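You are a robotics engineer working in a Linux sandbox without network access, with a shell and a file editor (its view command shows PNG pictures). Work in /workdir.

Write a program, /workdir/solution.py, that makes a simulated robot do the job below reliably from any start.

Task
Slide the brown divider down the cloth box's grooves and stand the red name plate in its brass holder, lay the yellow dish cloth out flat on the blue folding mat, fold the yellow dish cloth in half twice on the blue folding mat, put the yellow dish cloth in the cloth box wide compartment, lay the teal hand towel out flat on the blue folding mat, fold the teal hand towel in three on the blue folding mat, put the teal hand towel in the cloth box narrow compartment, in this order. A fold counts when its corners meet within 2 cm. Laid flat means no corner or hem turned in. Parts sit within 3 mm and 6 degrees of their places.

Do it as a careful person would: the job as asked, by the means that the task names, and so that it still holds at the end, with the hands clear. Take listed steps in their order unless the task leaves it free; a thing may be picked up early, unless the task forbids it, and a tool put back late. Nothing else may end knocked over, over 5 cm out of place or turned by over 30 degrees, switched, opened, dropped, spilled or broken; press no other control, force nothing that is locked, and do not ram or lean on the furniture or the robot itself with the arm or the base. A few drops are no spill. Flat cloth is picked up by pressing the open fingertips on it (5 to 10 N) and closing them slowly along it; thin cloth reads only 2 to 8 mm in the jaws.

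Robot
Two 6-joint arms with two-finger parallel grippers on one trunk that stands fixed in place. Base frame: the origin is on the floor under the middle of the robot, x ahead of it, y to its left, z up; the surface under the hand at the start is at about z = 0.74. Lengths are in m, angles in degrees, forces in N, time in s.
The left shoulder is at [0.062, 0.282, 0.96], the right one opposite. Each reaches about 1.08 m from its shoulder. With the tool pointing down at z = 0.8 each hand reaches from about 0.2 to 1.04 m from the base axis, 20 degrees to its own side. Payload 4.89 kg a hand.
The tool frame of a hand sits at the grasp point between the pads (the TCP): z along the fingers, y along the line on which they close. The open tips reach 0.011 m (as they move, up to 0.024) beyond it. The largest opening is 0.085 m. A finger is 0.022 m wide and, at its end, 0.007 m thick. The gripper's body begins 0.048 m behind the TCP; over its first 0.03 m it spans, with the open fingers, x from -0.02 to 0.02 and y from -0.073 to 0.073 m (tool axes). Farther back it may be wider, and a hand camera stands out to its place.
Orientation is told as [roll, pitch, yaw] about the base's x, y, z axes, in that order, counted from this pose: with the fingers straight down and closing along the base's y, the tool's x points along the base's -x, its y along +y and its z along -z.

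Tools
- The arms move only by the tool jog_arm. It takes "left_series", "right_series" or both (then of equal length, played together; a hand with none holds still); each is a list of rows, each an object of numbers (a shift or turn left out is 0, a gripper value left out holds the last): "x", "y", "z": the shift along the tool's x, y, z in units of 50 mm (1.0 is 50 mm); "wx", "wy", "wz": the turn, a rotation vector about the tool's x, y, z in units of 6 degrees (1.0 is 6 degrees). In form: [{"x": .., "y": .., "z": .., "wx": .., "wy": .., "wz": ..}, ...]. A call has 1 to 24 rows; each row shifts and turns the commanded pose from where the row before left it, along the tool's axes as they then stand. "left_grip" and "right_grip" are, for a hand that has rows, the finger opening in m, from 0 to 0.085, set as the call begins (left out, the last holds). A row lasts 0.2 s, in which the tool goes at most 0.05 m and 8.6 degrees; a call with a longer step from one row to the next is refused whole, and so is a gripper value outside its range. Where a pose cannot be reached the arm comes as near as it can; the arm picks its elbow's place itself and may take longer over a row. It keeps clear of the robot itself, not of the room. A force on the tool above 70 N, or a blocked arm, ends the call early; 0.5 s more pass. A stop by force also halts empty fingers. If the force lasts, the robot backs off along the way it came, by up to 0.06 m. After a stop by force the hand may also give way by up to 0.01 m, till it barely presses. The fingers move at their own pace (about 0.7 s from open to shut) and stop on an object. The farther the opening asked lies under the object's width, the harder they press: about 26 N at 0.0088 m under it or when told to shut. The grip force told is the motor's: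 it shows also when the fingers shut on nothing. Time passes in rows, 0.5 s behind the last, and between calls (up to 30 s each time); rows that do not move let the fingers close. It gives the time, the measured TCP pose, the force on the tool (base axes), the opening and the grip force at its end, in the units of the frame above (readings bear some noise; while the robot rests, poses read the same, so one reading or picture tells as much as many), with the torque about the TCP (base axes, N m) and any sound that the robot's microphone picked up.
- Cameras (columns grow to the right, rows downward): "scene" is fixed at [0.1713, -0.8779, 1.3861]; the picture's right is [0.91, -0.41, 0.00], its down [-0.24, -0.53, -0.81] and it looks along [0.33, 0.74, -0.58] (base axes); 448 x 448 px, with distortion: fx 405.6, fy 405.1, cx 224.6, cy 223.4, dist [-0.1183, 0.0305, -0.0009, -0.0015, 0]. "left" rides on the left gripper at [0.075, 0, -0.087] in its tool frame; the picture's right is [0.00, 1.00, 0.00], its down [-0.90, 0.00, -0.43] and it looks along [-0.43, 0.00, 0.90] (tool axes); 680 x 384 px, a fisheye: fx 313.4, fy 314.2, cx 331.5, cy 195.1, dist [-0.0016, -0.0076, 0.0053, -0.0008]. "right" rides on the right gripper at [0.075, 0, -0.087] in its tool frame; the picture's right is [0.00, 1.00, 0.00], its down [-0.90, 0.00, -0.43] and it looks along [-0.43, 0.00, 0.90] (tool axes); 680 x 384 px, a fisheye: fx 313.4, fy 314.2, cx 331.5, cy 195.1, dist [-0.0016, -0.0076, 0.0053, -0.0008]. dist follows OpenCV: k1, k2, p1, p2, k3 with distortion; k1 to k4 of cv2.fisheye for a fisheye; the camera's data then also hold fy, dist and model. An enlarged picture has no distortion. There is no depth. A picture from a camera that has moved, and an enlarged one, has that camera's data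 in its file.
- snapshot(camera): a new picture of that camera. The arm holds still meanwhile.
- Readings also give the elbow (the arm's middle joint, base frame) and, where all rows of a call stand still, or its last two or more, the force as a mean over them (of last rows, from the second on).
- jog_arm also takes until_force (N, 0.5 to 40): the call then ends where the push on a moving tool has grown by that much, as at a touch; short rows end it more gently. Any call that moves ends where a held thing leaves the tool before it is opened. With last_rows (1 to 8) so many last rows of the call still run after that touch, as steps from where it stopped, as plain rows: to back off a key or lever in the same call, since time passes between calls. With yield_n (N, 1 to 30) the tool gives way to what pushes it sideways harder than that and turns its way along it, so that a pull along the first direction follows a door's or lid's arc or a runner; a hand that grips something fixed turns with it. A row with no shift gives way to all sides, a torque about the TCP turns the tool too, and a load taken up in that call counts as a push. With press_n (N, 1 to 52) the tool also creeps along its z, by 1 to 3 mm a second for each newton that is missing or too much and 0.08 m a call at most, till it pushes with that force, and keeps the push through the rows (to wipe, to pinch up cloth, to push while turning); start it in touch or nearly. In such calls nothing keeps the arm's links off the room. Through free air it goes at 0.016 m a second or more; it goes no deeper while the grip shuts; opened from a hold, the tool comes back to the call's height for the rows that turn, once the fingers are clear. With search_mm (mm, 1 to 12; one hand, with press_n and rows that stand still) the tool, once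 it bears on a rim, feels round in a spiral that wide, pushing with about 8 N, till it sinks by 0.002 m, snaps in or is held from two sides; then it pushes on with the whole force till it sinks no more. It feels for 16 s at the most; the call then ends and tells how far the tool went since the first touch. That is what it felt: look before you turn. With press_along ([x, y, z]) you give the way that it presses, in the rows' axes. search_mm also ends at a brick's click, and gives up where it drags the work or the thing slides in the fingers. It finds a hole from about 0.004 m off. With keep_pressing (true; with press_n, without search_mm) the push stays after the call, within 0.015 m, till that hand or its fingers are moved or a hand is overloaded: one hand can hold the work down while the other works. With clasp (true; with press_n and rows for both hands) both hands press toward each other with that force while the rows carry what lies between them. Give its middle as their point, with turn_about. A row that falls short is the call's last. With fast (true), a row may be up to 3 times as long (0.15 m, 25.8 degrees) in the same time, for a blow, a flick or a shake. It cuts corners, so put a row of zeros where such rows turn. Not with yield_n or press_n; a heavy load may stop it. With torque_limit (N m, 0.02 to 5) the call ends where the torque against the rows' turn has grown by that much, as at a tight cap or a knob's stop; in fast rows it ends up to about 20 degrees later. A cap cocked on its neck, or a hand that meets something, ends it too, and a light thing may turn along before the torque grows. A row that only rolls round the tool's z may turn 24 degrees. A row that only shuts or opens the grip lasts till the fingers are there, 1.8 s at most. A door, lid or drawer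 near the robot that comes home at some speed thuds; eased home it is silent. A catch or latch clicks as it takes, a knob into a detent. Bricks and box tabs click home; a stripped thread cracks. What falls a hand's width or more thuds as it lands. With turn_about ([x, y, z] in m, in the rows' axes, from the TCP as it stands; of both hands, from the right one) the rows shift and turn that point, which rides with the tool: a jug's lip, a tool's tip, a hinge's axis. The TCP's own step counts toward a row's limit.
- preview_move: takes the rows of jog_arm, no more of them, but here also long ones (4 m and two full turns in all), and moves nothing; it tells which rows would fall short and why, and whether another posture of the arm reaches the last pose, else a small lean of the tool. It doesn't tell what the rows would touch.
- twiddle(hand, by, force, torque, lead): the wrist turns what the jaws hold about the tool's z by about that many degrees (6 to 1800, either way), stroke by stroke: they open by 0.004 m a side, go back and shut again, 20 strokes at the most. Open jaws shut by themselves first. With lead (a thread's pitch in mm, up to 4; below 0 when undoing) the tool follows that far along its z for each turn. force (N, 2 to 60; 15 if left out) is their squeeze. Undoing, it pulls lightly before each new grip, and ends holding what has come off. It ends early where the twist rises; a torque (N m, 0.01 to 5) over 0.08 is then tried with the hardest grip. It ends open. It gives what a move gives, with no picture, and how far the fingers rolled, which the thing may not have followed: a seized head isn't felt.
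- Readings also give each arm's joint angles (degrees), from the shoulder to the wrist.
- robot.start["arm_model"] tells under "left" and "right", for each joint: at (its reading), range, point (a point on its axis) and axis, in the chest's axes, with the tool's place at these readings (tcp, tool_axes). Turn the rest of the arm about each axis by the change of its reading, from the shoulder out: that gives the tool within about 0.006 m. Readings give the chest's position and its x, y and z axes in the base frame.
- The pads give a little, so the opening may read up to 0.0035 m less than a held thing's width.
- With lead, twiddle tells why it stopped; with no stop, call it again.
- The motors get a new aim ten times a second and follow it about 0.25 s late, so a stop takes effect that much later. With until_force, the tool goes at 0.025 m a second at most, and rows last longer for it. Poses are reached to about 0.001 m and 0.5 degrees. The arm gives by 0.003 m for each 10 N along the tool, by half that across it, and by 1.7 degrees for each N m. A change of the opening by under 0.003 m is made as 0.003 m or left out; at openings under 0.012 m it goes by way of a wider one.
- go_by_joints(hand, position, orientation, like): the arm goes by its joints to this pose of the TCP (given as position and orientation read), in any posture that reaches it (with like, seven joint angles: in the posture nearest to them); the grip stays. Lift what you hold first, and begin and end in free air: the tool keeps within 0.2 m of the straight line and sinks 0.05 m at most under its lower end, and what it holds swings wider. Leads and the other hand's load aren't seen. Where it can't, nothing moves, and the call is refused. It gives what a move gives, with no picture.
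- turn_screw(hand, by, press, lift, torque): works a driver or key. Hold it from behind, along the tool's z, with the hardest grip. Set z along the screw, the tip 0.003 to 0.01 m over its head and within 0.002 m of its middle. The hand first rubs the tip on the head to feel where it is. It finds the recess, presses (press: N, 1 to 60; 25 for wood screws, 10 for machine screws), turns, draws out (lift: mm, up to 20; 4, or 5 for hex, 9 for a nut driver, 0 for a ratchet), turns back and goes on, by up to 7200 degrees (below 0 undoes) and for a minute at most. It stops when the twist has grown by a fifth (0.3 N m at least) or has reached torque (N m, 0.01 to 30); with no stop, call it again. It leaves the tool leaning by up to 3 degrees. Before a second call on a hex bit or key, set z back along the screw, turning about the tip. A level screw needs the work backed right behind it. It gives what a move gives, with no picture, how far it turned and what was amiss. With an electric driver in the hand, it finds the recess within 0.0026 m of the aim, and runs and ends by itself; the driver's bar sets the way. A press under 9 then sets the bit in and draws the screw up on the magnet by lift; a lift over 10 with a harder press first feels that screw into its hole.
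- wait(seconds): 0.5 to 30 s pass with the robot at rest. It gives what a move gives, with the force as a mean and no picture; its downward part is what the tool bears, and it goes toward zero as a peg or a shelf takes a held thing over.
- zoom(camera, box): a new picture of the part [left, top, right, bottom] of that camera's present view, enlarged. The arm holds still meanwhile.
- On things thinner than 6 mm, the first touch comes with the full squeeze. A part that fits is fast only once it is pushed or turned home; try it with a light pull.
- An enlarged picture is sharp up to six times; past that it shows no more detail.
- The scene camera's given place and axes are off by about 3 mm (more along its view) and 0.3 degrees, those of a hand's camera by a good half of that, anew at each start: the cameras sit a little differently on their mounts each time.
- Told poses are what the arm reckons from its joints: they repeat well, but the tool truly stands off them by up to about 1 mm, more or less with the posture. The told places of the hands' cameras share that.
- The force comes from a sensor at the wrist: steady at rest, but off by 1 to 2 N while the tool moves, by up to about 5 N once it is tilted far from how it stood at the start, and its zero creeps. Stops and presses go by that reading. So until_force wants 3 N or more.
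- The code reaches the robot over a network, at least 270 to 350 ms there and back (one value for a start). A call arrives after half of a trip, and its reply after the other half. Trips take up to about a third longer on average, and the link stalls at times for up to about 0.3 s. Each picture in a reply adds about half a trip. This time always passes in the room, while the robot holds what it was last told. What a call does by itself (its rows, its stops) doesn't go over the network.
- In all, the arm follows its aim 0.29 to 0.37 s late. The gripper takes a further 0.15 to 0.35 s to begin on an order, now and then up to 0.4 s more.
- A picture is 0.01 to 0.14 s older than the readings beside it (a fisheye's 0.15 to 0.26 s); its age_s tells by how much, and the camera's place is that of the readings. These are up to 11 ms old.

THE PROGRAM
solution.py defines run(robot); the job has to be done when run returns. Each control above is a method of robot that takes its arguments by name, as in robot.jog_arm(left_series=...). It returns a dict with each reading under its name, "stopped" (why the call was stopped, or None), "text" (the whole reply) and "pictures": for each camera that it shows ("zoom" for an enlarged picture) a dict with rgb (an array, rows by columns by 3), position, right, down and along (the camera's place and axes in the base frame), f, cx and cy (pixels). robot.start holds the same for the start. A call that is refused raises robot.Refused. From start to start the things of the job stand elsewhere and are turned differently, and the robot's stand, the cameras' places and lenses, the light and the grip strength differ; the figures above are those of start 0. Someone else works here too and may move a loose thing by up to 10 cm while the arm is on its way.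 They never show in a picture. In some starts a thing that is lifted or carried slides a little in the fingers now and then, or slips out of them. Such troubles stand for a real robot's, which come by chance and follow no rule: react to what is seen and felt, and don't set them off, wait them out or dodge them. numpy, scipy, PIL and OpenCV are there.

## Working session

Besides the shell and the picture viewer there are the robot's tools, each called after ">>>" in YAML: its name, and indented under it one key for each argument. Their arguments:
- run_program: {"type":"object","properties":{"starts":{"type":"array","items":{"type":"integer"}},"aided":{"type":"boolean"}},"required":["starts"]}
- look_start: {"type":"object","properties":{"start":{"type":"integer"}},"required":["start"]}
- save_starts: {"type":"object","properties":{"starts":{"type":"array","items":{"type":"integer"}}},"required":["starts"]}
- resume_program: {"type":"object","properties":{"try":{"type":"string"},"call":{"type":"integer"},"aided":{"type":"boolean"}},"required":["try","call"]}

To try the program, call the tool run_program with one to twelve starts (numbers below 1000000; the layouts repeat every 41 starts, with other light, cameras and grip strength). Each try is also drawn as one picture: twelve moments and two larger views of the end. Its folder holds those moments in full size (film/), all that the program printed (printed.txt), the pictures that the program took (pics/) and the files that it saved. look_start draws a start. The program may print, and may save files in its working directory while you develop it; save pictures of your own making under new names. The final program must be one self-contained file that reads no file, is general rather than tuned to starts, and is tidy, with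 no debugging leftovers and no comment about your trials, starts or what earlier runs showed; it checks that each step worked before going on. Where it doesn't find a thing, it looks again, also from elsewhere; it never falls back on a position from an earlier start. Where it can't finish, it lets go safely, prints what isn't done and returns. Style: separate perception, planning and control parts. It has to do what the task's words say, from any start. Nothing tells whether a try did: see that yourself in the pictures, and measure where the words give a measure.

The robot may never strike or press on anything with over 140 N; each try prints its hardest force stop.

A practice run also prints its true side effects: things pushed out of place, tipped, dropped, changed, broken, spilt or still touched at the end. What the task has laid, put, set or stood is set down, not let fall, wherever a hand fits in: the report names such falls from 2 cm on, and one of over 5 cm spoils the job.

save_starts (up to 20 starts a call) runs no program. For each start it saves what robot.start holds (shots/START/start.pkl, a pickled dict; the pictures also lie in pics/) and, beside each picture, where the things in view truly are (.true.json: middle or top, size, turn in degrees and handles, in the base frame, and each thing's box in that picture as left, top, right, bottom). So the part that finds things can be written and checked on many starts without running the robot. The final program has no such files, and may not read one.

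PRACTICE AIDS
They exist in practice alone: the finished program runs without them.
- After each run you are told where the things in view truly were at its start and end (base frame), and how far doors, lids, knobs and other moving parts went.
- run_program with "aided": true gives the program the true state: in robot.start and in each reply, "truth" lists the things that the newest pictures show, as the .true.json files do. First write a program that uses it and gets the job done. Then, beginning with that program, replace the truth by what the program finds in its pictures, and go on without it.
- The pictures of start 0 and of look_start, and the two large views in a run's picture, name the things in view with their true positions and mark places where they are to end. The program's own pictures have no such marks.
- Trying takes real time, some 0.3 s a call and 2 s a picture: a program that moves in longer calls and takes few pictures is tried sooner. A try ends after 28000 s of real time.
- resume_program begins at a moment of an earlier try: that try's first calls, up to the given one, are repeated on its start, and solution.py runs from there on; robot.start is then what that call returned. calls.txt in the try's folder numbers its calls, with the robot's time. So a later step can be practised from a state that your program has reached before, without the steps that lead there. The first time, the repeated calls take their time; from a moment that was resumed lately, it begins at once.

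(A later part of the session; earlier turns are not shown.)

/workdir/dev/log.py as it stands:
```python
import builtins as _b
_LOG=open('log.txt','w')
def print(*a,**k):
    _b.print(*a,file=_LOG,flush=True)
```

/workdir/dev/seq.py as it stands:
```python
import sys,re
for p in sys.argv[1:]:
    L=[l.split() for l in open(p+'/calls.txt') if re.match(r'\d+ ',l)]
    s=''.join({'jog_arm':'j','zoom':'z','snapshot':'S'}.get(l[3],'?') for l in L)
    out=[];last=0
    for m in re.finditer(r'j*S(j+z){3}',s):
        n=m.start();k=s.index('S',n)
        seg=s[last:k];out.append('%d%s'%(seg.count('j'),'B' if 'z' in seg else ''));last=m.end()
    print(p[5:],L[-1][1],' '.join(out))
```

>>> run_program:
  starts: [122,123,124,125,126,127,128,129,130,131]

```text
start 122: the program ran to its end; ended at 1110 s after 584 calls; force stops 0; side effects: none; picture: runs/083_start122/film.png
truly, at the start (base frame, m): brown divider middle [0.885, -0.048, 0.768], turned -89.0 degrees; red name plate middle [0.945, -0.047, 0.781], turned -89.0 degrees; yellow dish cloth middle [0.608, 0.379, 0.756], its own corners [[0.579, 0.388, 0.741], [0.587, 0.315, 0.741], [0.678, 0.372, 0.741], [0.574, 0.484, 0.742]], 27% lying open; blue folding mat top [0.67, 0.02, 0.742], turned -90.0 degrees; cloth box wide compartment top [0.737, -0.33, 0.746], turned -90.0 degrees; teal hand towel middle [0.852, 0.316, 0.753], its own corners [[0.857, 0.453, 0.741], [0.929, 0.328, 0.741], [0.916, 0.194, 0.753], [0.751, 0.311, 0.741]], 46% lying open; cloth box narrow compartment top [0.583, -0.33, 0.746], turned -90.0 degrees; cloth box middle [0.685, -0.33, 0.758], turned -90.0 degrees; broom cupboard door middle [0.609, 0.85, 1.015], turned to 0.0 degrees (shut 0.0, open 108.0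)
truly, at the end (base frame, m): brown divider middle [0.643, -0.33, 0.768], turned -90.0 degrees; red name plate middle [0.84, -0.329, 0.781], turned -90.0 degrees; yellow dish cloth middle [0.736, -0.346, 0.75], its own corners [[0.794, -0.269, 0.747], [0.798, -0.28, 0.747], [0.804, -0.281, 0.757], [0.801, -0.271, 0.747]], 27% lying open; blue folding mat top [0.67, 0.02, 0.742], turned -90.0 degrees; cloth box wide compartment top [0.737, -0.33, 0.746], turned -90.0 degrees; teal hand towel middle [0.639, 0.076, 0.75], its own corners [[0.69, 0.015, 0.757], [0.681, -0.047, 0.76], [0.668, 0.005, 0.743], [0.644, 0.095, 0.749]], 37% lying open; cloth box narrow compartment top [0.583, -0.33, 0.746], turned -90.0 degrees; cloth box middle [0.684, -0.33, 0.758], turned -90.0 degrees
truly, parts that move: broom cupboard door turns from 0 (shut) to 108 (open) degrees: 0 at the start, 0 to 0 on the way, 0 at the end; number thirty-four staff locker door turns from 0 (shut) to 92 (open) degrees: 0 at the start, 0 to 0 on the way, 0 at the end
Done: sliding the brown divider down its grooves
Done: standing the red name plate in its holder
Done: folding and stowing the yellow dish cloth
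Stopped: the teal hand towel does not lie flat. Not done: folding and stowing the teal hand towel

start 123: the program ran to its end; ended at 843 s after 426 calls; force stops 0; side effects: none; picture: runs/083_start123/film.png
truly, at the start (base frame, m): brown divider middle [0.751, -0.1, 0.768], turned -98.0 degrees; red name plate middle [0.81, -0.108, 0.781], turned -98.0 degrees; yellow dish cloth middle [0.49, 0.266, 0.76], its own corners [[0.451, 0.293, 0.741], [0.48, 0.198, 0.747], [0.558, 0.242, 0.741], [0.505, 0.369, 0.741]], 23% lying open; blue folding mat top [0.52, -0.03, 0.742], turned -90.0 degrees; cloth box wide compartment top [0.587, -0.38, 0.746], turned -90.0 degrees; teal hand towel middle [0.691, 0.291, 0.754], its own corners [[0.685, 0.426, 0.741], [0.767, 0.296, 0.741], [0.752, 0.17, 0.747], [0.609, 0.3, 0.741]], 43% lying open; cloth box narrow compartment top [0.433, -0.38, 0.746], turned -90.0 degrees; cloth box middle [0.535, -0.38, 0.758], turned -90.0 degrees; slotted rest middle [0.781, -0.104, 0.749], turned -98.0 degrees
truly, at the end (base frame, m): brown divider middle [0.493, -0.381, 0.768], turned -90.0 degrees; red name plate middle [0.69, -0.381, 0.781], turned -90.0 degrees; yellow dish cloth middle [0.597, -0.054, 0.749], its own corners [[0.658, -0.182, 0.748], [0.67, -0.175, 0.755], [0.628, 0.09, 0.748], [0.477, -0.02, 0.743]], 48% lying open; blue folding mat top [0.52, -0.03, 0.742], turned -90.0 degrees; cloth box wide compartment top [0.587, -0.38, 0.746], turned -90.0 degrees; teal hand towel middle [0.691, 0.291, 0.754], its own corners [[0.685, 0.426, 0.741], [0.767, 0.296, 0.741], [0.752, 0.17, 0.747], [0.609, 0.3, 0.741]], 43% lying open; cloth box narrow compartment top [0.433, -0.38, 0.746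], turned -90.0 degrees; cloth box middle [0.535, -0.38, 0.758], turned -90.0 degrees
truly, parts that move: number thirty-four staff locker door turns from 0 (shut) to 92 (open) degrees: 0 at the start, 0 to 0 on the way, 0 at the end
Done: sliding the brown divider down its grooves
Done: standing the red name plate in its holder
Stopped: the yellow dish cloth does not lie flat. Not done: folding and stowing the yellow dish cloth; folding and stowing the teal hand towel

start 124: the program ran to its end; ended at 863 s after 449 calls; force stops 0; side effects: none; picture: runs/083_start124/film.png
truly, at the start (base frame, m): brown divider middle [0.774, -0.19, 0.768], turned -85.0 degrees; red name plate middle [0.833, -0.185, 0.781], turned -85.0 degrees; yellow dish cloth middle [0.484, 0.157, 0.757], its own corners [[0.466, 0.166, 0.741], [0.444, 0.1, 0.743], [0.569, 0.157, 0.741], [0.481, 0.259, 0.741]], 23% lying open; blue folding mat top [0.52, -0.13, 0.742], turned -90.0 degrees; cloth box wide compartment top [0.587, -0.48, 0.746], turned -90.0 degrees; teal hand towel middle [0.7, 0.173, 0.756], its own corners [[0.721, 0.269, 0.759], [0.763, 0.196, 0.741], [0.786, 0.088, 0.741], [0.601, 0.127, 0.742]], 38% lying open; cloth box narrow compartment top [0.433, -0.48, 0.746], turned -90.0 degrees; cloth box middle [0.535, -0.48, 0.758], turned -90.0 degrees; slotted rest middle [0.804, -0.187, 0.749], turned -85.0 degrees
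truly, at the end (base frame, m): brown divider middle [0.495, -0.48, 0.768], turned -90.0 degrees; red name plate middle [0.691, -0.48, 0.781], turned -90.0 degrees; yellow dish cloth middle [0.589, -0.5, 0.75], its own corners [[0.656, -0.431, 0.747], [0.655, -0.429, 0.749], [0.65, -0.427, 0.76], [0.645, -0.433, 0.762]], 25% lying open; blue folding mat top [0.52, -0.13, 0.742], turned -90.0 degrees; cloth box wide compartment top [0.588, -0.48, 0.746], turned -90.0 degrees; teal hand towel middle [0.427, -0.475, 0.75], its own corners [[0.395, -0.349, 0.747], [0.383, -0.597, 0.747], [0.45, -0.599, 0.764], [0.463, -0.355, 0.765]], 34% lying open; cloth box narrow compartment top [0.434, -0.48, 0.746], turned -90.0 degrees; cloth box middle [0.535, -0.48, 0.758], turned -90.0 degrees
truly, parts that move: number thirty-four staff locker door turns from 0 (shut) to 92 (open) degrees: 0 at the start, 0 to 0 on the way, 0 at the end
Done: sliding the brown divider down its grooves
Done: standing the red name plate in its holder
Done: folding and stowing the yellow dish cloth
Done: folding and stowing the teal hand towel

start 125: the program ran to its end; ended at 766 s after 394 calls; force stops 2, the hardest at 80 N; side effects: none; picture: runs/083_start125/film.png
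truly, at the start (base frame, m): brown divider middle [0.935, -0.203, 0.768], turned -84.0 degrees; red name plate middle [0.994, -0.196, 0.781], turned -84.0 degrees; yellow dish cloth middle [0.603, 0.249, 0.759], its own corners [[0.589, 0.253, 0.741], [0.593, 0.185, 0.741], [0.684, 0.245, 0.741], [0.572, 0.336, 0.741]], 21% lying open; blue folding mat top [0.67, -0.08, 0.742], turned -90.0 degrees; cloth box wide compartment top [0.737, -0.43, 0.746], turned -90.0 degrees; teal hand towel middle [0.812, 0.205, 0.752], its own corners [[0.891, 0.285, 0.773], [0.884, 0.177, 0.741], [0.848, 0.086, 0.743], [0.694, 0.232, 0.742]], 44% lying open; cloth box narrow compartment top [0.583, -0.43, 0.746], turned -90.0 degrees; cloth box middle [0.685, -0.43, 0.758], turned -90.0 degrees
truly, at the end (base frame, m): brown divider middle [0.646, -0.429, 0.768], turned -90.0 degrees; red name plate middle [0.842, -0.43, 0.781], turned -90.0 degrees; yellow dish cloth middle [0.738, -0.449, 0.75], its own corners [[0.81, -0.382, 0.759], [0.809, -0.38, 0.758], [0.802, -0.379, 0.751], [0.799, -0.381, 0.749]], 26% lying open; blue folding mat top [0.67, -0.08, 0.742], turned -90.0 degrees; cloth box wide compartment top [0.739, -0.43, 0.746], turned -90.0 degrees; teal hand towel middle [0.574, -0.428, 0.75], its own corners [[0.534, -0.304, 0.747], [0.535, -0.549, 0.747], [0.602, -0.551, 0.765], [0.599, -0.309, 0.765]], 35% lying open; cloth box narrow compartment top [0.585, -0.43, 0.746], turned -90.0 degrees; cloth box middle [0.686, -0.43, 0.758], turned -90.0 degrees
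truly, parts that move: number thirty-four staff locker door turns from 0 (shut) to 92 (open) degrees: 0 at the start, 0 to 0 on the way, 0 at the end
Done: sliding the brown divider down its grooves
Done: standing the red name plate in its holder
Done: folding and stowing the yellow dish cloth
Done: folding and stowing the teal hand towel

start 126: the program ran to its end; ended at 898 s after 445 calls; force stops 0; side effects: none; picture: runs/083_start126/film.png
truly, at the start (base frame, m): brown divider middle [0.828, -0.113, 0.768], turned -93.0 degrees; red name plate middle [0.888, -0.116, 0.781], turned -93.0 degrees; yellow dish cloth middle [0.572, 0.214, 0.756], its own corners [[0.544, 0.204, 0.741], [0.568, 0.14, 0.741], [0.624, 0.221, 0.741], [0.513, 0.308, 0.741]], 29% lying open; blue folding mat top [0.62, -0.13, 0.742], turned -90.0 degrees; cloth box wide compartment top [0.687, -0.48, 0.746], turned -90.0 degrees; teal hand towel middle [0.795, 0.177, 0.755], its own corners [[0.855, 0.257, 0.754], [0.864, 0.179, 0.741], [0.845, 0.062, 0.747], [0.692, 0.166, 0.741]], 36% lying open; cloth box narrow compartment top [0.533, -0.48, 0.746], turned -90.0 degrees; cloth box middle [0.635, -0.48, 0.758], turned -90.0 degrees
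truly, at the end (base frame, m): brown divider middle [0.593, -0.481, 0.768], turned -90.0 degrees; red name plate middle [0.79, -0.481, 0.781], turned -90.0 degrees; yellow dish cloth middle [0.612, -0.128, 0.744], its own corners [[0.738, 0.027, 0.743], [0.491, -0.013, 0.743], [0.482, -0.282, 0.743], [0.76, -0.254, 0.75]], 98% lying open; blue folding mat top [0.62, -0.13, 0.742], turned -90.0 degrees; cloth box wide compartment top [0.687, -0.48, 0.746], turned -90.0 degrees; teal hand towel middle [0.795, 0.177, 0.755], its own corners [[0.855, 0.257, 0.754], [0.864, 0.179, 0.741], [0.845, 0.062, 0.747], [0.692, 0.166, 0.741]], 36% lying open; cloth box narrow compartment top [0.533, -0.48, 0.746], turned -90.0 degrees; cloth box middle [0.635, -0.48, 0.758], turned -90.0 degrees
truly, parts that move: number thirty-four staff locker door turns from 0 (shut) to 92 (open) degrees: 0 at the start, 0 to 0 on the way, 0 at the end
Done: sliding the brown divider down its grooves
Done: standing the red name plate in its holder
Stopped: the yellow dish cloth does not lie flat. Not done: folding and stowing the yellow dish cloth; folding and stowing the teal hand towel

start 127: the program ran to its end; ended at 874 s after 432 calls; force stops 0; side effects: none; picture: runs/083_start127/film.png
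truly, at the start (base frame, m): brown divider middle [0.798, -0.131, 0.768], turned -82.0 degrees; red name plate middle [0.857, -0.123, 0.781], turned -82.0 degrees; yellow dish cloth middle [0.527, 0.236, 0.76], its own corners [[0.515, 0.248, 0.741], [0.494, 0.167, 0.745], [0.604, 0.223, 0.741], [0.523, 0.333, 0.741]], 21% lying open; blue folding mat top [0.57, -0.03, 0.742], turned -90.0 degrees; cloth box wide compartment top [0.637, -0.38, 0.746], turned -90.0 degrees; teal hand towel middle [0.749, 0.27, 0.755], its own corners [[0.778, 0.363, 0.764], [0.818, 0.284, 0.741], [0.819, 0.158, 0.744], [0.644, 0.248, 0.741]], 41% lying open; cloth box narrow compartment top [0.483, -0.38, 0.746], turned -90.0 degrees; cloth box middle [0.585, -0.38, 0.758], turned -90.0 degrees; slotted rest middle [0.828, -0.127, 0.749], turned -82.0 degrees
truly, at the end (base frame, m): brown divider middle [0.545, -0.38, 0.768], turned -90.0 degrees; red name plate middle [0.742, -0.381, 0.781], turned -90.0 degrees; yellow dish cloth middle [0.59, -0.029, 0.744], its own corners [[0.466, 0.121, 0.748], [0.731, 0.095, 0.743], [0.719, -0.178, 0.743], [0.453, -0.145, 0.743]], 97% lying open; blue folding mat top [0.57, -0.03, 0.742], turned -90.0 degrees; cloth box wide compartment top [0.638, -0.38, 0.746], turned -90.0 degrees; teal hand towel middle [0.749, 0.27, 0.755], its own corners [[0.778, 0.363, 0.764], [0.818, 0.284, 0.741], [0.819, 0.158, 0.744], [0.644, 0.248, 0.741]], 41% lying open; cloth box narrow compartment top [0.484, -0.38, 0.746], turned -90.0 degrees; cloth box middle [0.585, -0.38, 0.758], turned -90.0 degrees
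truly, parts that move: number thirty-four staff locker door turns from 0 (shut) to 92 (open) degrees: 0 at the start, 0 to 0 on the way, 0 at the end
Done: sliding the brown divider down its grooves
Done: standing the red name plate in its holder
Stopped: the yellow dish cloth does not lie flat. Not done: folding and stowing the yellow dish cloth; folding and stowing the teal hand towel

start 128: the program ran to its end; ended at 756 s after 392 calls; force stops 0; side effects: none; picture: runs/083_start128/film.png
truly, at the start (base frame, m): brown divider middle [0.912, -0.01, 0.768], turned -105.0 degrees; red name plate middle [0.97, -0.026, 0.781], turned -105.0 degrees; yellow dish cloth middle [0.588, 0.305, 0.759], its own corners [[0.575, 0.319, 0.741], [0.546, 0.243, 0.743], [0.653, 0.286, 0.741], [0.567, 0.398, 0.741]], 23% lying open; blue folding mat top [0.67, 0.02, 0.742], turned -90.0 degrees; cloth box wide compartment top [0.738, -0.33, 0.746], turned -90.0 degrees; teal hand towel middle [0.805, 0.332, 0.752], its own corners [[0.843, 0.42, 0.762], [0.876, 0.336, 0.741], [0.869, 0.218, 0.743], [0.71, 0.331, 0.742]], 40% lying open; cloth box narrow compartment top [0.584, -0.33, 0.746], turned -90.0 degrees; cloth box middle [0.685, -0.33, 0.758], turned -90.0 degrees; slotted rest middle [0.941, -0.018, 0.749], turned -105.0 degrees; broom cupboard door middle [0.609, 0.85, 1.015], turned to 0.0 degrees (shut 0.0, open 108.0)
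truly, at the end (base frame, m): brown divider middle [0.644, -0.329, 0.768], turned -90.0 degrees; red name plate middle [0.84, -0.329, 0.781], turned -90.0 degrees; yellow dish cloth middle [0.737, -0.346, 0.75], its own corners [[0.803, -0.274, 0.756], [0.804, -0.278, 0.753], [0.802, -0.278, 0.747], [0.8, -0.276, 0.757]], 26% lying open; blue folding mat top [0.67, 0.02, 0.742], turned -90.0 degrees; cloth box wide compartment top [0.737, -0.33, 0.746], turned -90.0 degrees; teal hand towel middle [0.576, -0.323, 0.75], its own corners [[0.602, -0.448, 0.761], [0.532, -0.445, 0.747], [0.544, -0.196, 0.747], [0.614, -0.205, 0.765]], 34% lying open; cloth box narrow compartment top [0.583, -0.33, 0.746], turned -90.0 degrees; cloth box middle [0.685, -0.33, 0.758], turned -90.0 degrees
truly, parts that move: broom cupboard door turns from 0 (shut) to 108 (open) degrees: 0 at the start, 0 to 0 on the way, 0 at the end; number thirty-four staff locker door turns from 0 (shut) to 92 (open) degrees: 0 at the start, 0 to 0 on the way, 0 at the end
Done: sliding the brown divider down its grooves
Done: standing the red name plate in its holder
Done: folding and stowing the yellow dish cloth
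Done: folding and stowing the teal hand towel

start 129: the program ran to its end; ended at 694 s after 375 calls; force stops 0; side effects: none; picture: runs/083_start129/film.png
truly, at the start (base frame, m): brown divider middle [0.74, 0.042, 0.768], turned -84.0 degrees; red name plate middle [0.799, 0.048, 0.781], turned -84.0 degrees; yellow dish cloth middle [0.456, 0.366, 0.758], its own corners [[0.431, 0.367, 0.741], [0.398, 0.309, 0.744], [0.526, 0.342, 0.741], [0.437, 0.468, 0.741]], 28% lying open; blue folding mat top [0.52, 0.02, 0.742], turned -90.0 degrees; cloth box wide compartment top [0.587, -0.33, 0.746], turned -90.0 degrees; teal hand towel middle [0.69, 0.371, 0.754], its own corners [[0.748, 0.451, 0.75], [0.767, 0.38, 0.741], [0.745, 0.255, 0.751], [0.575, 0.345, 0.741]], 39% lying open; cloth box narrow compartment top [0.433, -0.33, 0.746], turned -90.0 degrees; cloth box middle [0.535, -0.33, 0.758], turned -90.0 degrees; slotted rest middle [0.77, 0.045, 0.749], turned -84.0 degrees
truly, at the end (base frame, m): brown divider middle [0.492, -0.331, 0.768], turned -90.0 degrees; red name plate middle [0.688, -0.331, 0.781], turned -90.0 degrees; yellow dish cloth middle [0.582, -0.348, 0.75], its own corners [[0.643, -0.274, 0.759], [0.638, -0.273, 0.747], [0.64, -0.273, 0.749], [0.641, -0.271, 0.753]], 26% lying open; blue folding mat top [0.52, 0.02, 0.742], turned -90.0 degrees; cloth box wide compartment top [0.585, -0.33, 0.746], turned -90.0 degrees; teal hand towel middle [0.424, -0.322, 0.75], its own corners [[0.39, -0.197, 0.747], [0.382, -0.446, 0.747], [0.45, -0.444, 0.765], [0.462, -0.203, 0.763]], 34% lying open; cloth box narrow compartment top [0.431, -0.33, 0.746], turned -90.0 degrees; cloth box middle [0.533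, -0.33, 0.758], turned -90.0 degrees
truly, parts that move: number thirty-four staff locker door turns from 0 (shut) to 92 (open) degrees: 0 at the start, 0 to 0 on the way, 0 at the end
Done: sliding the brown divider down its grooves
Done: standing the red name plate in its holder
Done: folding and stowing the yellow dish cloth
Done: folding and stowing the teal hand towel

start 130: the program ran to its end; ended at 846 s after 418 calls; force stops 0; side effects: none; picture: runs/083_start130/film.png
truly, at the start (base frame, m): brown divider middle [0.764, -0.137, 0.768], turned -82.0 degrees; red name plate middle [0.824, -0.129, 0.781], turned -82.0 degrees; yellow dish cloth middle [0.465, 0.197, 0.76], its own corners [[0.442, 0.217, 0.741], [0.45, 0.134, 0.741], [0.519, 0.187, 0.741], [0.449, 0.303, 0.741]], 25% lying open; blue folding mat top [0.52, -0.08, 0.742], turned -90.0 degrees; cloth box wide compartment top [0.588, -0.43, 0.746], turned -90.0 degrees; teal hand towel middle [0.685, 0.207, 0.754], its own corners [[0.764, 0.254, 0.779], [0.758, 0.172, 0.741], [0.714, 0.081, 0.743], [0.553, 0.208, 0.741]], 45% lying open; cloth box narrow compartment top [0.434, -0.43, 0.746], turned -90.0 degrees; cloth box middle [0.535, -0.43, 0.758], turned -90.0 degrees; slotted rest middle [0.794, -0.133, 0.749], turned -82.0 degrees
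truly, at the end (base frame, m): brown divider middle [0.496, -0.431, 0.768], turned -90.0 degrees; red name plate middle [0.693, -0.43, 0.781], turned -90.0 degrees; yellow dish cloth middle [0.601, -0.097, 0.749], its own corners [[0.655, -0.222, 0.77], [0.657, -0.227, 0.763], [0.467, -0.056, 0.747], [0.635, 0.036, 0.745]], 49% lying open; blue folding mat top [0.52, -0.08, 0.742], turned -90.0 degrees; cloth box wide compartment top [0.589, -0.43, 0.746], turned -90.0 degrees; teal hand towel middle [0.685, 0.207, 0.754], its own corners [[0.764, 0.254, 0.779], [0.758, 0.172, 0.741], [0.714, 0.081, 0.743], [0.553, 0.208, 0.741]], 45% lying open; cloth box narrow compartment top [0.435, -0.43, 0.746], turned -90.0 degrees; cloth box middle [0.536, -0.43, 0.758], turned -90.0 degrees
truly, parts that move: number thirty-four staff locker door turns from 0 (shut) to 92 (open) degrees: 0 at the start, 0 to 0 on the way, 0 at the end
Done: sliding the brown divider down its grooves
Done: standing the red name plate in its holder
Stopped: the yellow dish cloth does not lie flat. Not done: folding and stowing the yellow dish cloth; folding and stowing the teal hand towel

start 131: the program ran to its end; ended at 827 s after 412 calls; force stops 0; side effects: none; picture: runs/083_start131/film.png
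truly, at the start (base frame, m): brown divider middle [0.778, -0.01, 0.768], turned -101.0 degrees; red name plate middle [0.836, -0.022, 0.781], turned -101.0 degrees; yellow dish cloth middle [0.464, 0.339, 0.758], its own corners [[0.44, 0.352, 0.742], [0.445, 0.272, 0.742], [0.525, 0.312, 0.741], [0.449, 0.438, 0.743]], 26% lying open; blue folding mat top [0.52, 0.02, 0.742], turned -90.0 degrees; cloth box wide compartment top [0.587, -0.33, 0.746], turned -90.0 degrees; teal hand towel middle [0.724, 0.315, 0.751], its own corners [[0.783, 0.433, 0.741], [0.807, 0.295, 0.741], [0.774, 0.198, 0.741], [0.61, 0.273, 0.741]], 48% lying open; cloth box narrow compartment top [0.433, -0.33, 0.746], turned -90.0 degrees; cloth box middle [0.535, -0.33, 0.758], turned -90.0 degrees; slotted rest middle [0.807, -0.016, 0.749], turned -101.0 degrees
truly, at the end (base frame, m): brown divider middle [0.495, -0.33, 0.768], turned -90.0 degrees; red name plate middle [0.692, -0.331, 0.781], turned -90.0 degrees; yellow dish cloth middle [0.54, 0.021, 0.745], its own corners [[0.671, -0.112, 0.743], [0.409, -0.125, 0.749], [0.395, 0.154, 0.758], [0.675, 0.159, 0.756]], 95% lying open; blue folding mat top [0.52, 0.02, 0.742], turned -90.0 degrees; cloth box wide compartment top [0.588, -0.33, 0.746], turned -90.0 degrees; teal hand towel middle [0.724, 0.315, 0.751], its own corners [[0.783, 0.433, 0.741], [0.807, 0.295, 0.741], [0.774, 0.198, 0.741], [0.61, 0.273, 0.741]], 48% lying open; cloth box narrow compartment top [0.434, -0.33, 0.746], turned -90.0 degrees; cloth box middle [0.535, -0.33, 0.758], turned -90.0 degrees
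truly, parts that move: number thirty-four staff locker door turns from 0 (shut) to 92 (open) degrees: 0 at the start, 0 to 0 on the way, 0 at the end
Done: sliding the brown divider down its grooves
Done: standing the red name plate in its holder
Stopped: the yellow dish cloth does not lie flat. Not done: folding and stowing the yellow dish cloth; folding and stowing the teal hand towel
```

```bash
cd /workdir; python3 dev/seq.py runs/083_*
```

```text
083_start122 1110.0 7B 19B 7B 19B 3 19 23 22 22 20 20 5 18B 1 21 30 6 13 23 22 13 19B 6 6 19
083_start123 842.9 7B 27B 7B 19B 3 20 21 21 22 12 12 20 9 9 18 12 21 22
083_start124 863.3 7B 19B 7B 23B 3 12 21 21 20 20 19 5 19B 5 1 22 20 12 18B 6
083_start125 765.9 7B 23B 8B 19B 3 22 21 20 21 20B 1 28 22 13 19B 6
083_start126 897.9 7B 19B 7B 19B 3 22 21 19 11 11 18 21 20 17 20 20 21 9 9
083_start127 874.0 7B 19B 7B 31B 3 28 20 30 22 9 22 9 21 9 9 21 9 9
083_start128 755.6 7B 19B 7B 19B 3 23B 20 19 19 19B 1 20 20 12 12 18B 6
083_start129 694.0 7B 19B 7B 53B 3 20 20 18 18 19B 1 21 12 17B 6
083_start130 846.3 7B 19B 7B 29B 3 18 21 21 18 11 20 21 22 13 9 18 21
083_start131 827.3 7B 19B 7B 19B 3 21 22 20 22 22 19 12 20 22 21 6 13
```

```bash
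cd /workdir && grep -n "PATIENCE" -r src/ solution.py && cat dev/build.sh && diff solution.py runs/083_start122/solution.py && echo same
```

```text
src/42_job_cloth.py:4:PATIENCE = {DISH_CLOTH: 800.0, HAND_TOWEL: 1080.0}      # the time after which a cloth is not lifted anew
src/42_job_cloth.py:25:            if self.rig.clock() > PATIENCE[self.cloth]:
src/42_job_cloth.py:53:        while self.rig.clock() < PATIENCE[self.cloth]:
solution.py:2161:PATIENCE = {DISH_CLOTH: 800.0, HAND_TOWEL: 1080.0}      # the time after which a cloth is not lifted anew
solution.py:2182:            if self.rig.clock() > PATIENCE[self.cloth]:
solution.py:2210:        while self.rig.clock() < PATIENCE[self.cloth]:
#!/bin/bash
cd /workdir
python3 - <<'PY'
import glob
open('dev/lib.py','w').write('\n\n\n'.join(open(f).read().strip('\n') for f in sorted(glob.glob('src/*.py')))+'\n')
PY
if [ $# -eq 0 ]; then cp dev/lib.py solution.py; else cat dev/lib.py dev/log.py "$@" > solution.py; fi
python3 -m py_compile solution.py && echo built; date
same
```

```bash
cd /workdir && sed -i 's/PATIENCE = {DISH_CLOTH: 800.0, HAND_TOWEL: 1080.0}      #/PATIENCE = {DISH_CLOTH: 6000.0, HAND_TOWEL: 7500.0}     #/' src/42_job_cloth.py && dev/build.sh && diff solution.py runs/083_start122/solution.py; sed -n 2155,2250p solution.py; grep -nE "open\(|truth|imwrite|pickle|\.save\(|np\.load" solution.py; python3 -c "import solution; print(callable(solution.run))"
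```

```text
built
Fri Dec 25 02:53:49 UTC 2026
2161c2161
< PATIENCE = {DISH_CLOTH: 6000.0, HAND_TOWEL: 7500.0}     # the time after which a cloth is not lifted anew
---
> PATIENCE = {DISH_CLOTH: 800.0, HAND_TOWEL: 1080.0}      # the time after which a cloth is not lifted anew
            self.carry(hand, Frame(lying_on(bench.mat).centre, seat.axes))
        self.give_up(hand)


FOLD_TOLERANCE, FLAT_TOLERANCE = 0.02, 0.013
HIGHEST_CORNER, HIGHEST_PACKET = 0.0235, 0.029          # of a cloth folded in four, over what it lies on
PATIENCE = {DISH_CLOTH: 6000.0, HAND_TOWEL: 7500.0}     # the time after which a cloth is not lifted anew
MOST_CLEARINGS = 6


class ClothJob:
    """Lays one cloth flat, folds it and stows it, looking at it after every move."""
    cloth = wide = parts = None
    pinch_mark = 0.0          # what the dent that stowing leaves in the outline may add to its corner gap

    def __init__(self, bench, waiting=None):
        self.bench, self.rig, self.mat, self.waiting = bench, bench.rig, bench.mat, waiting
        self.hands = ClothHands(bench.rig)
        self.site = Rect(bench.mat.world([0.0, -0.004]), np.full(2, self.cloth.side), bench.mat.yaw)
        self.shape = self.neighbour = None
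        self.hem_way = self.loose_way = self.site.axes[0]     # where the top hem and the loose corners of a fold lie
        self.clearings = 0

    def finish(self):
        self.look(self.mat.world([0.08, 0.25]))
        self.flatten()
        while not (self.fold() and self.stow()):
            if self.rig.clock() > PATIENCE[self.cloth]:
                raise StepFailed(f"the {self.cloth.name} does not lie neatly folded in its compartment")
            self.begin_anew()
            self.flatten()

    def look(self, likely=None):
        bench = self.bench
        self.shape = bench.find_cloth(self.cloth, self.site.centre if likely is None else likely)
        self.neighbour = spot_cloth(self.waiting, bench.overview, self.mat, bench.box) if self.waiting else None

    def assign(self, tracks):
        return assign_hands(tracks, self.rig.parking, self.rig.obstacles)

    def handle(self, tracks, speed, **pinching):
        """Pinch the cloth, follow the tracks and let go. Tells whether that worked; None if out of reach."""
        path = self.assign(tracks)
        if path is None:
            return None
        path = self.hands.pinch(path, **pinching)
        if path and self.hands.lay(path, speed):
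            return True
        self.hands.put_down(self.mat)
        return False

    # Laying flat

    def flatten(self):
        tried, areas, near_misses = [], [0.0, 0.0], 0
        while self.rig.clock() < PATIENCE[self.cloth]:
            if self.lies_flat(min(0.011 + 0.001 * near_misses, FLAT_TOLERANCE)):
                return
            self.clear_site()
            areas.append(self.shape.area / self.cloth.side ** 2)
            near_misses += areas[-1] > 0.92
            stuck = areas[-1] < 0.55 and max(areas[-2:]) < areas[-3] + 0.03
            if stuck:
                areas = [0.0, 0.0]
            tried = self.lift_and_lay(tried, stuck)
            self.look()
            self.smooth()
        if not self.lies_flat():
            raise StepFailed(f"the {self.cloth.name} does not lie flat")

    def lies_flat(self, longest_flap=FLAT_TOLERANCE):
        return (self.shape.area > 0.95 * self.cloth.side ** 2 and self.mat.overhang(self.shape.outline).max() < 0.004
                and all(length < longest_flap for length, _, _ in turned_in_flaps(self.cloth, self.shape)))

    def clear_site(self):
        """Move the cloth that waits its turn off the site."""
        for _ in range(2):
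            if self.neighbour is None or self.site.overhang(self.neighbour).min() > 0.0:
                return
            if self.clearings == MOST_CLEARINGS:
                raise StepFailed(f"the {self.waiting.name} does not come free of the {self.cloth.name}")
            intruder = self.bench.find_cloth(self.waiting, self.neighbour.mean(axis=0))
            tracks = clearing_tracks(self.waiting, intruder, self.shape, self.mat.world([0.12, 0.42]))
            path = next(filter(None, (self.assign([track]) for track in tracks)), None)
            if not path:
                return
            self.hands.drag(path)
            self.clearings += 1
            self.look(self.shape.centre)

    def lift_and_lay(self, tried, one_handed):
        """Lift the cloth by the most promising pinches not yet tried, and lay it down again."""
        for pinches in lifting_options(self.cloth, self.shape, one_handed, self.neighbour):
            if any(len(old) == len(pinches) and all(min(distance(p.point, q.point) for q in old) < 0.015 for p in pinches)
                   for old in tried):
                continue
True
```

```bash
cd /workdir && for s in 122 123 124 125 126 127 128 129 130 131; do echo "== $s"; tail -n 4 runs/083_start$s/printed.txt; done; ls runs/083_start124
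```

```text
== 122
Done: sliding the brown divider down its grooves
Done: standing the red name plate in its holder
Done: folding and stowing the yellow dish cloth
Stopped: the teal hand towel does not lie flat. Not done: folding and stowing the teal hand towel
== 123
Done: sliding the brown divider down its grooves
Done: standing the red name plate in its holder
Stopped: the yellow dish cloth does not lie flat. Not done: folding and stowing the yellow dish cloth; folding and stowing the teal hand towel
== 124
Done: sliding the brown divider down its grooves
Done: standing the red name plate in its holder
Done: folding and stowing the yellow dish cloth
Done: folding and stowing the teal hand towel
== 125
Done: sliding the brown divider down its grooves
Done: standing the red name plate in its holder
Done: folding and stowing the yellow dish cloth
Done: folding and stowing the teal hand towel
== 126
Done: sliding the brown divider down its grooves
Done: standing the red name plate in its holder
Stopped: the yellow dish cloth does not lie flat. Not done: folding and stowing the yellow dish cloth; folding and stowing the teal hand towel
== 127
Done: sliding the brown divider down its grooves
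Done: standing the red name plate in its holder
Stopped: the yellow dish cloth does not lie flat. Not done: folding and stowing the yellow dish cloth; folding and stowing the teal hand towel
== 128
Done: sliding the brown divider down its grooves
Done: standing the red name plate in its holder
Done: folding and stowing the yellow dish cloth
Done: folding and stowing the teal hand towel
== 129
Done: sliding the brown divider down its grooves
Done: standing the red name plate in its holder
Done: folding and stowing the yellow dish cloth
Done: folding and stowing the teal hand towel
== 130
Done: sliding the brown divider down its grooves
Done: standing the red name plate in its holder
Stopped: the yellow dish cloth does not lie flat. Not done: folding and stowing the yellow dish cloth; folding and stowing the teal hand towel
== 131
Done: sliding the brown divider down its grooves
Done: standing the red name plate in its holder
Stopped: the yellow dish cloth does not lie flat. Not done: folding and stowing the yellow dish cloth; folding and stowing the teal hand towel
calls.txt
film
film.png
pics
printed.txt
solution.py
```

View /workdir/runs/083_start124/film.png

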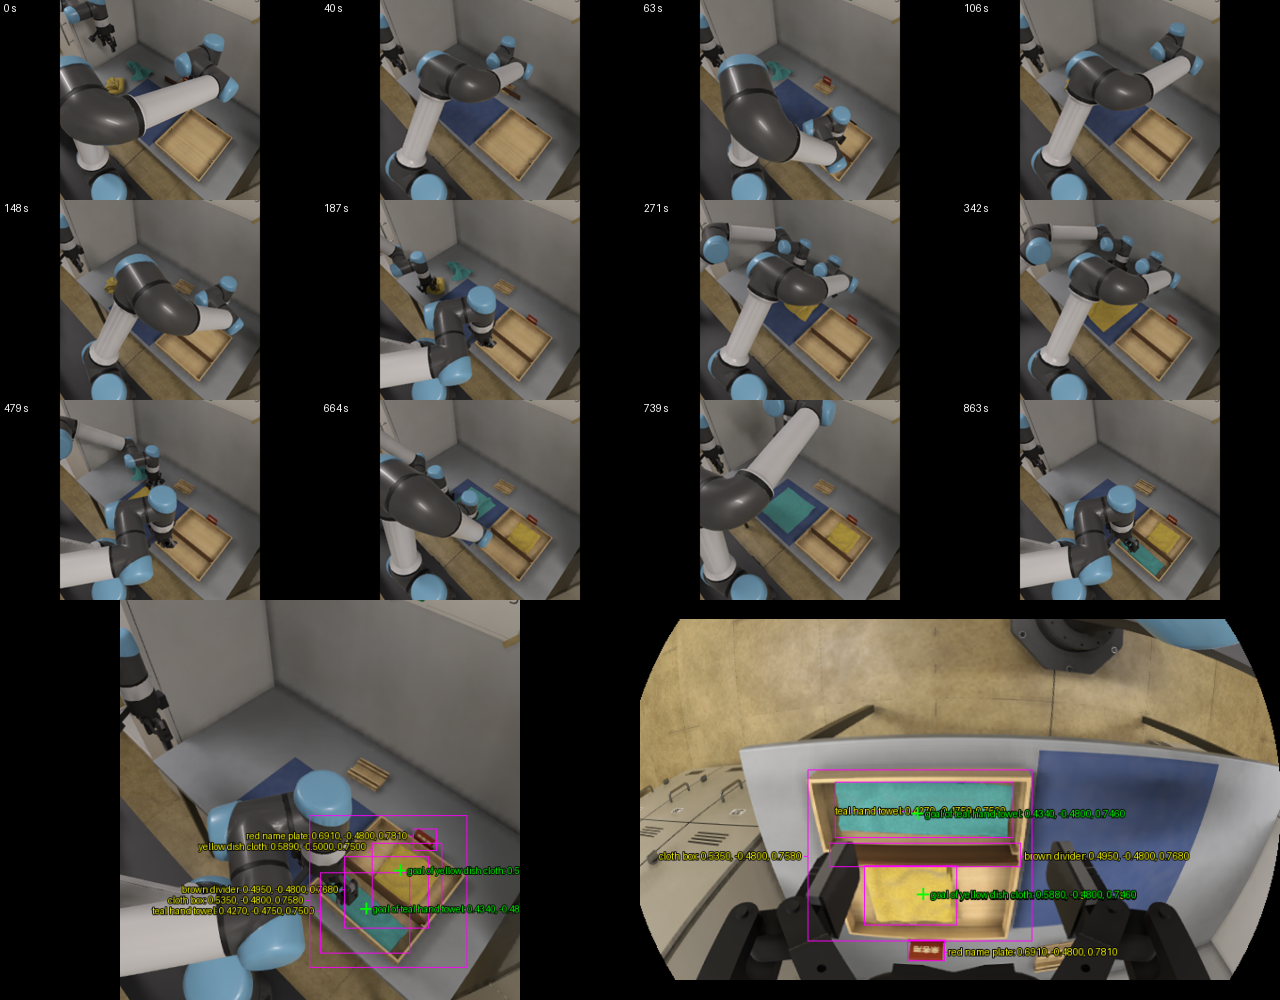

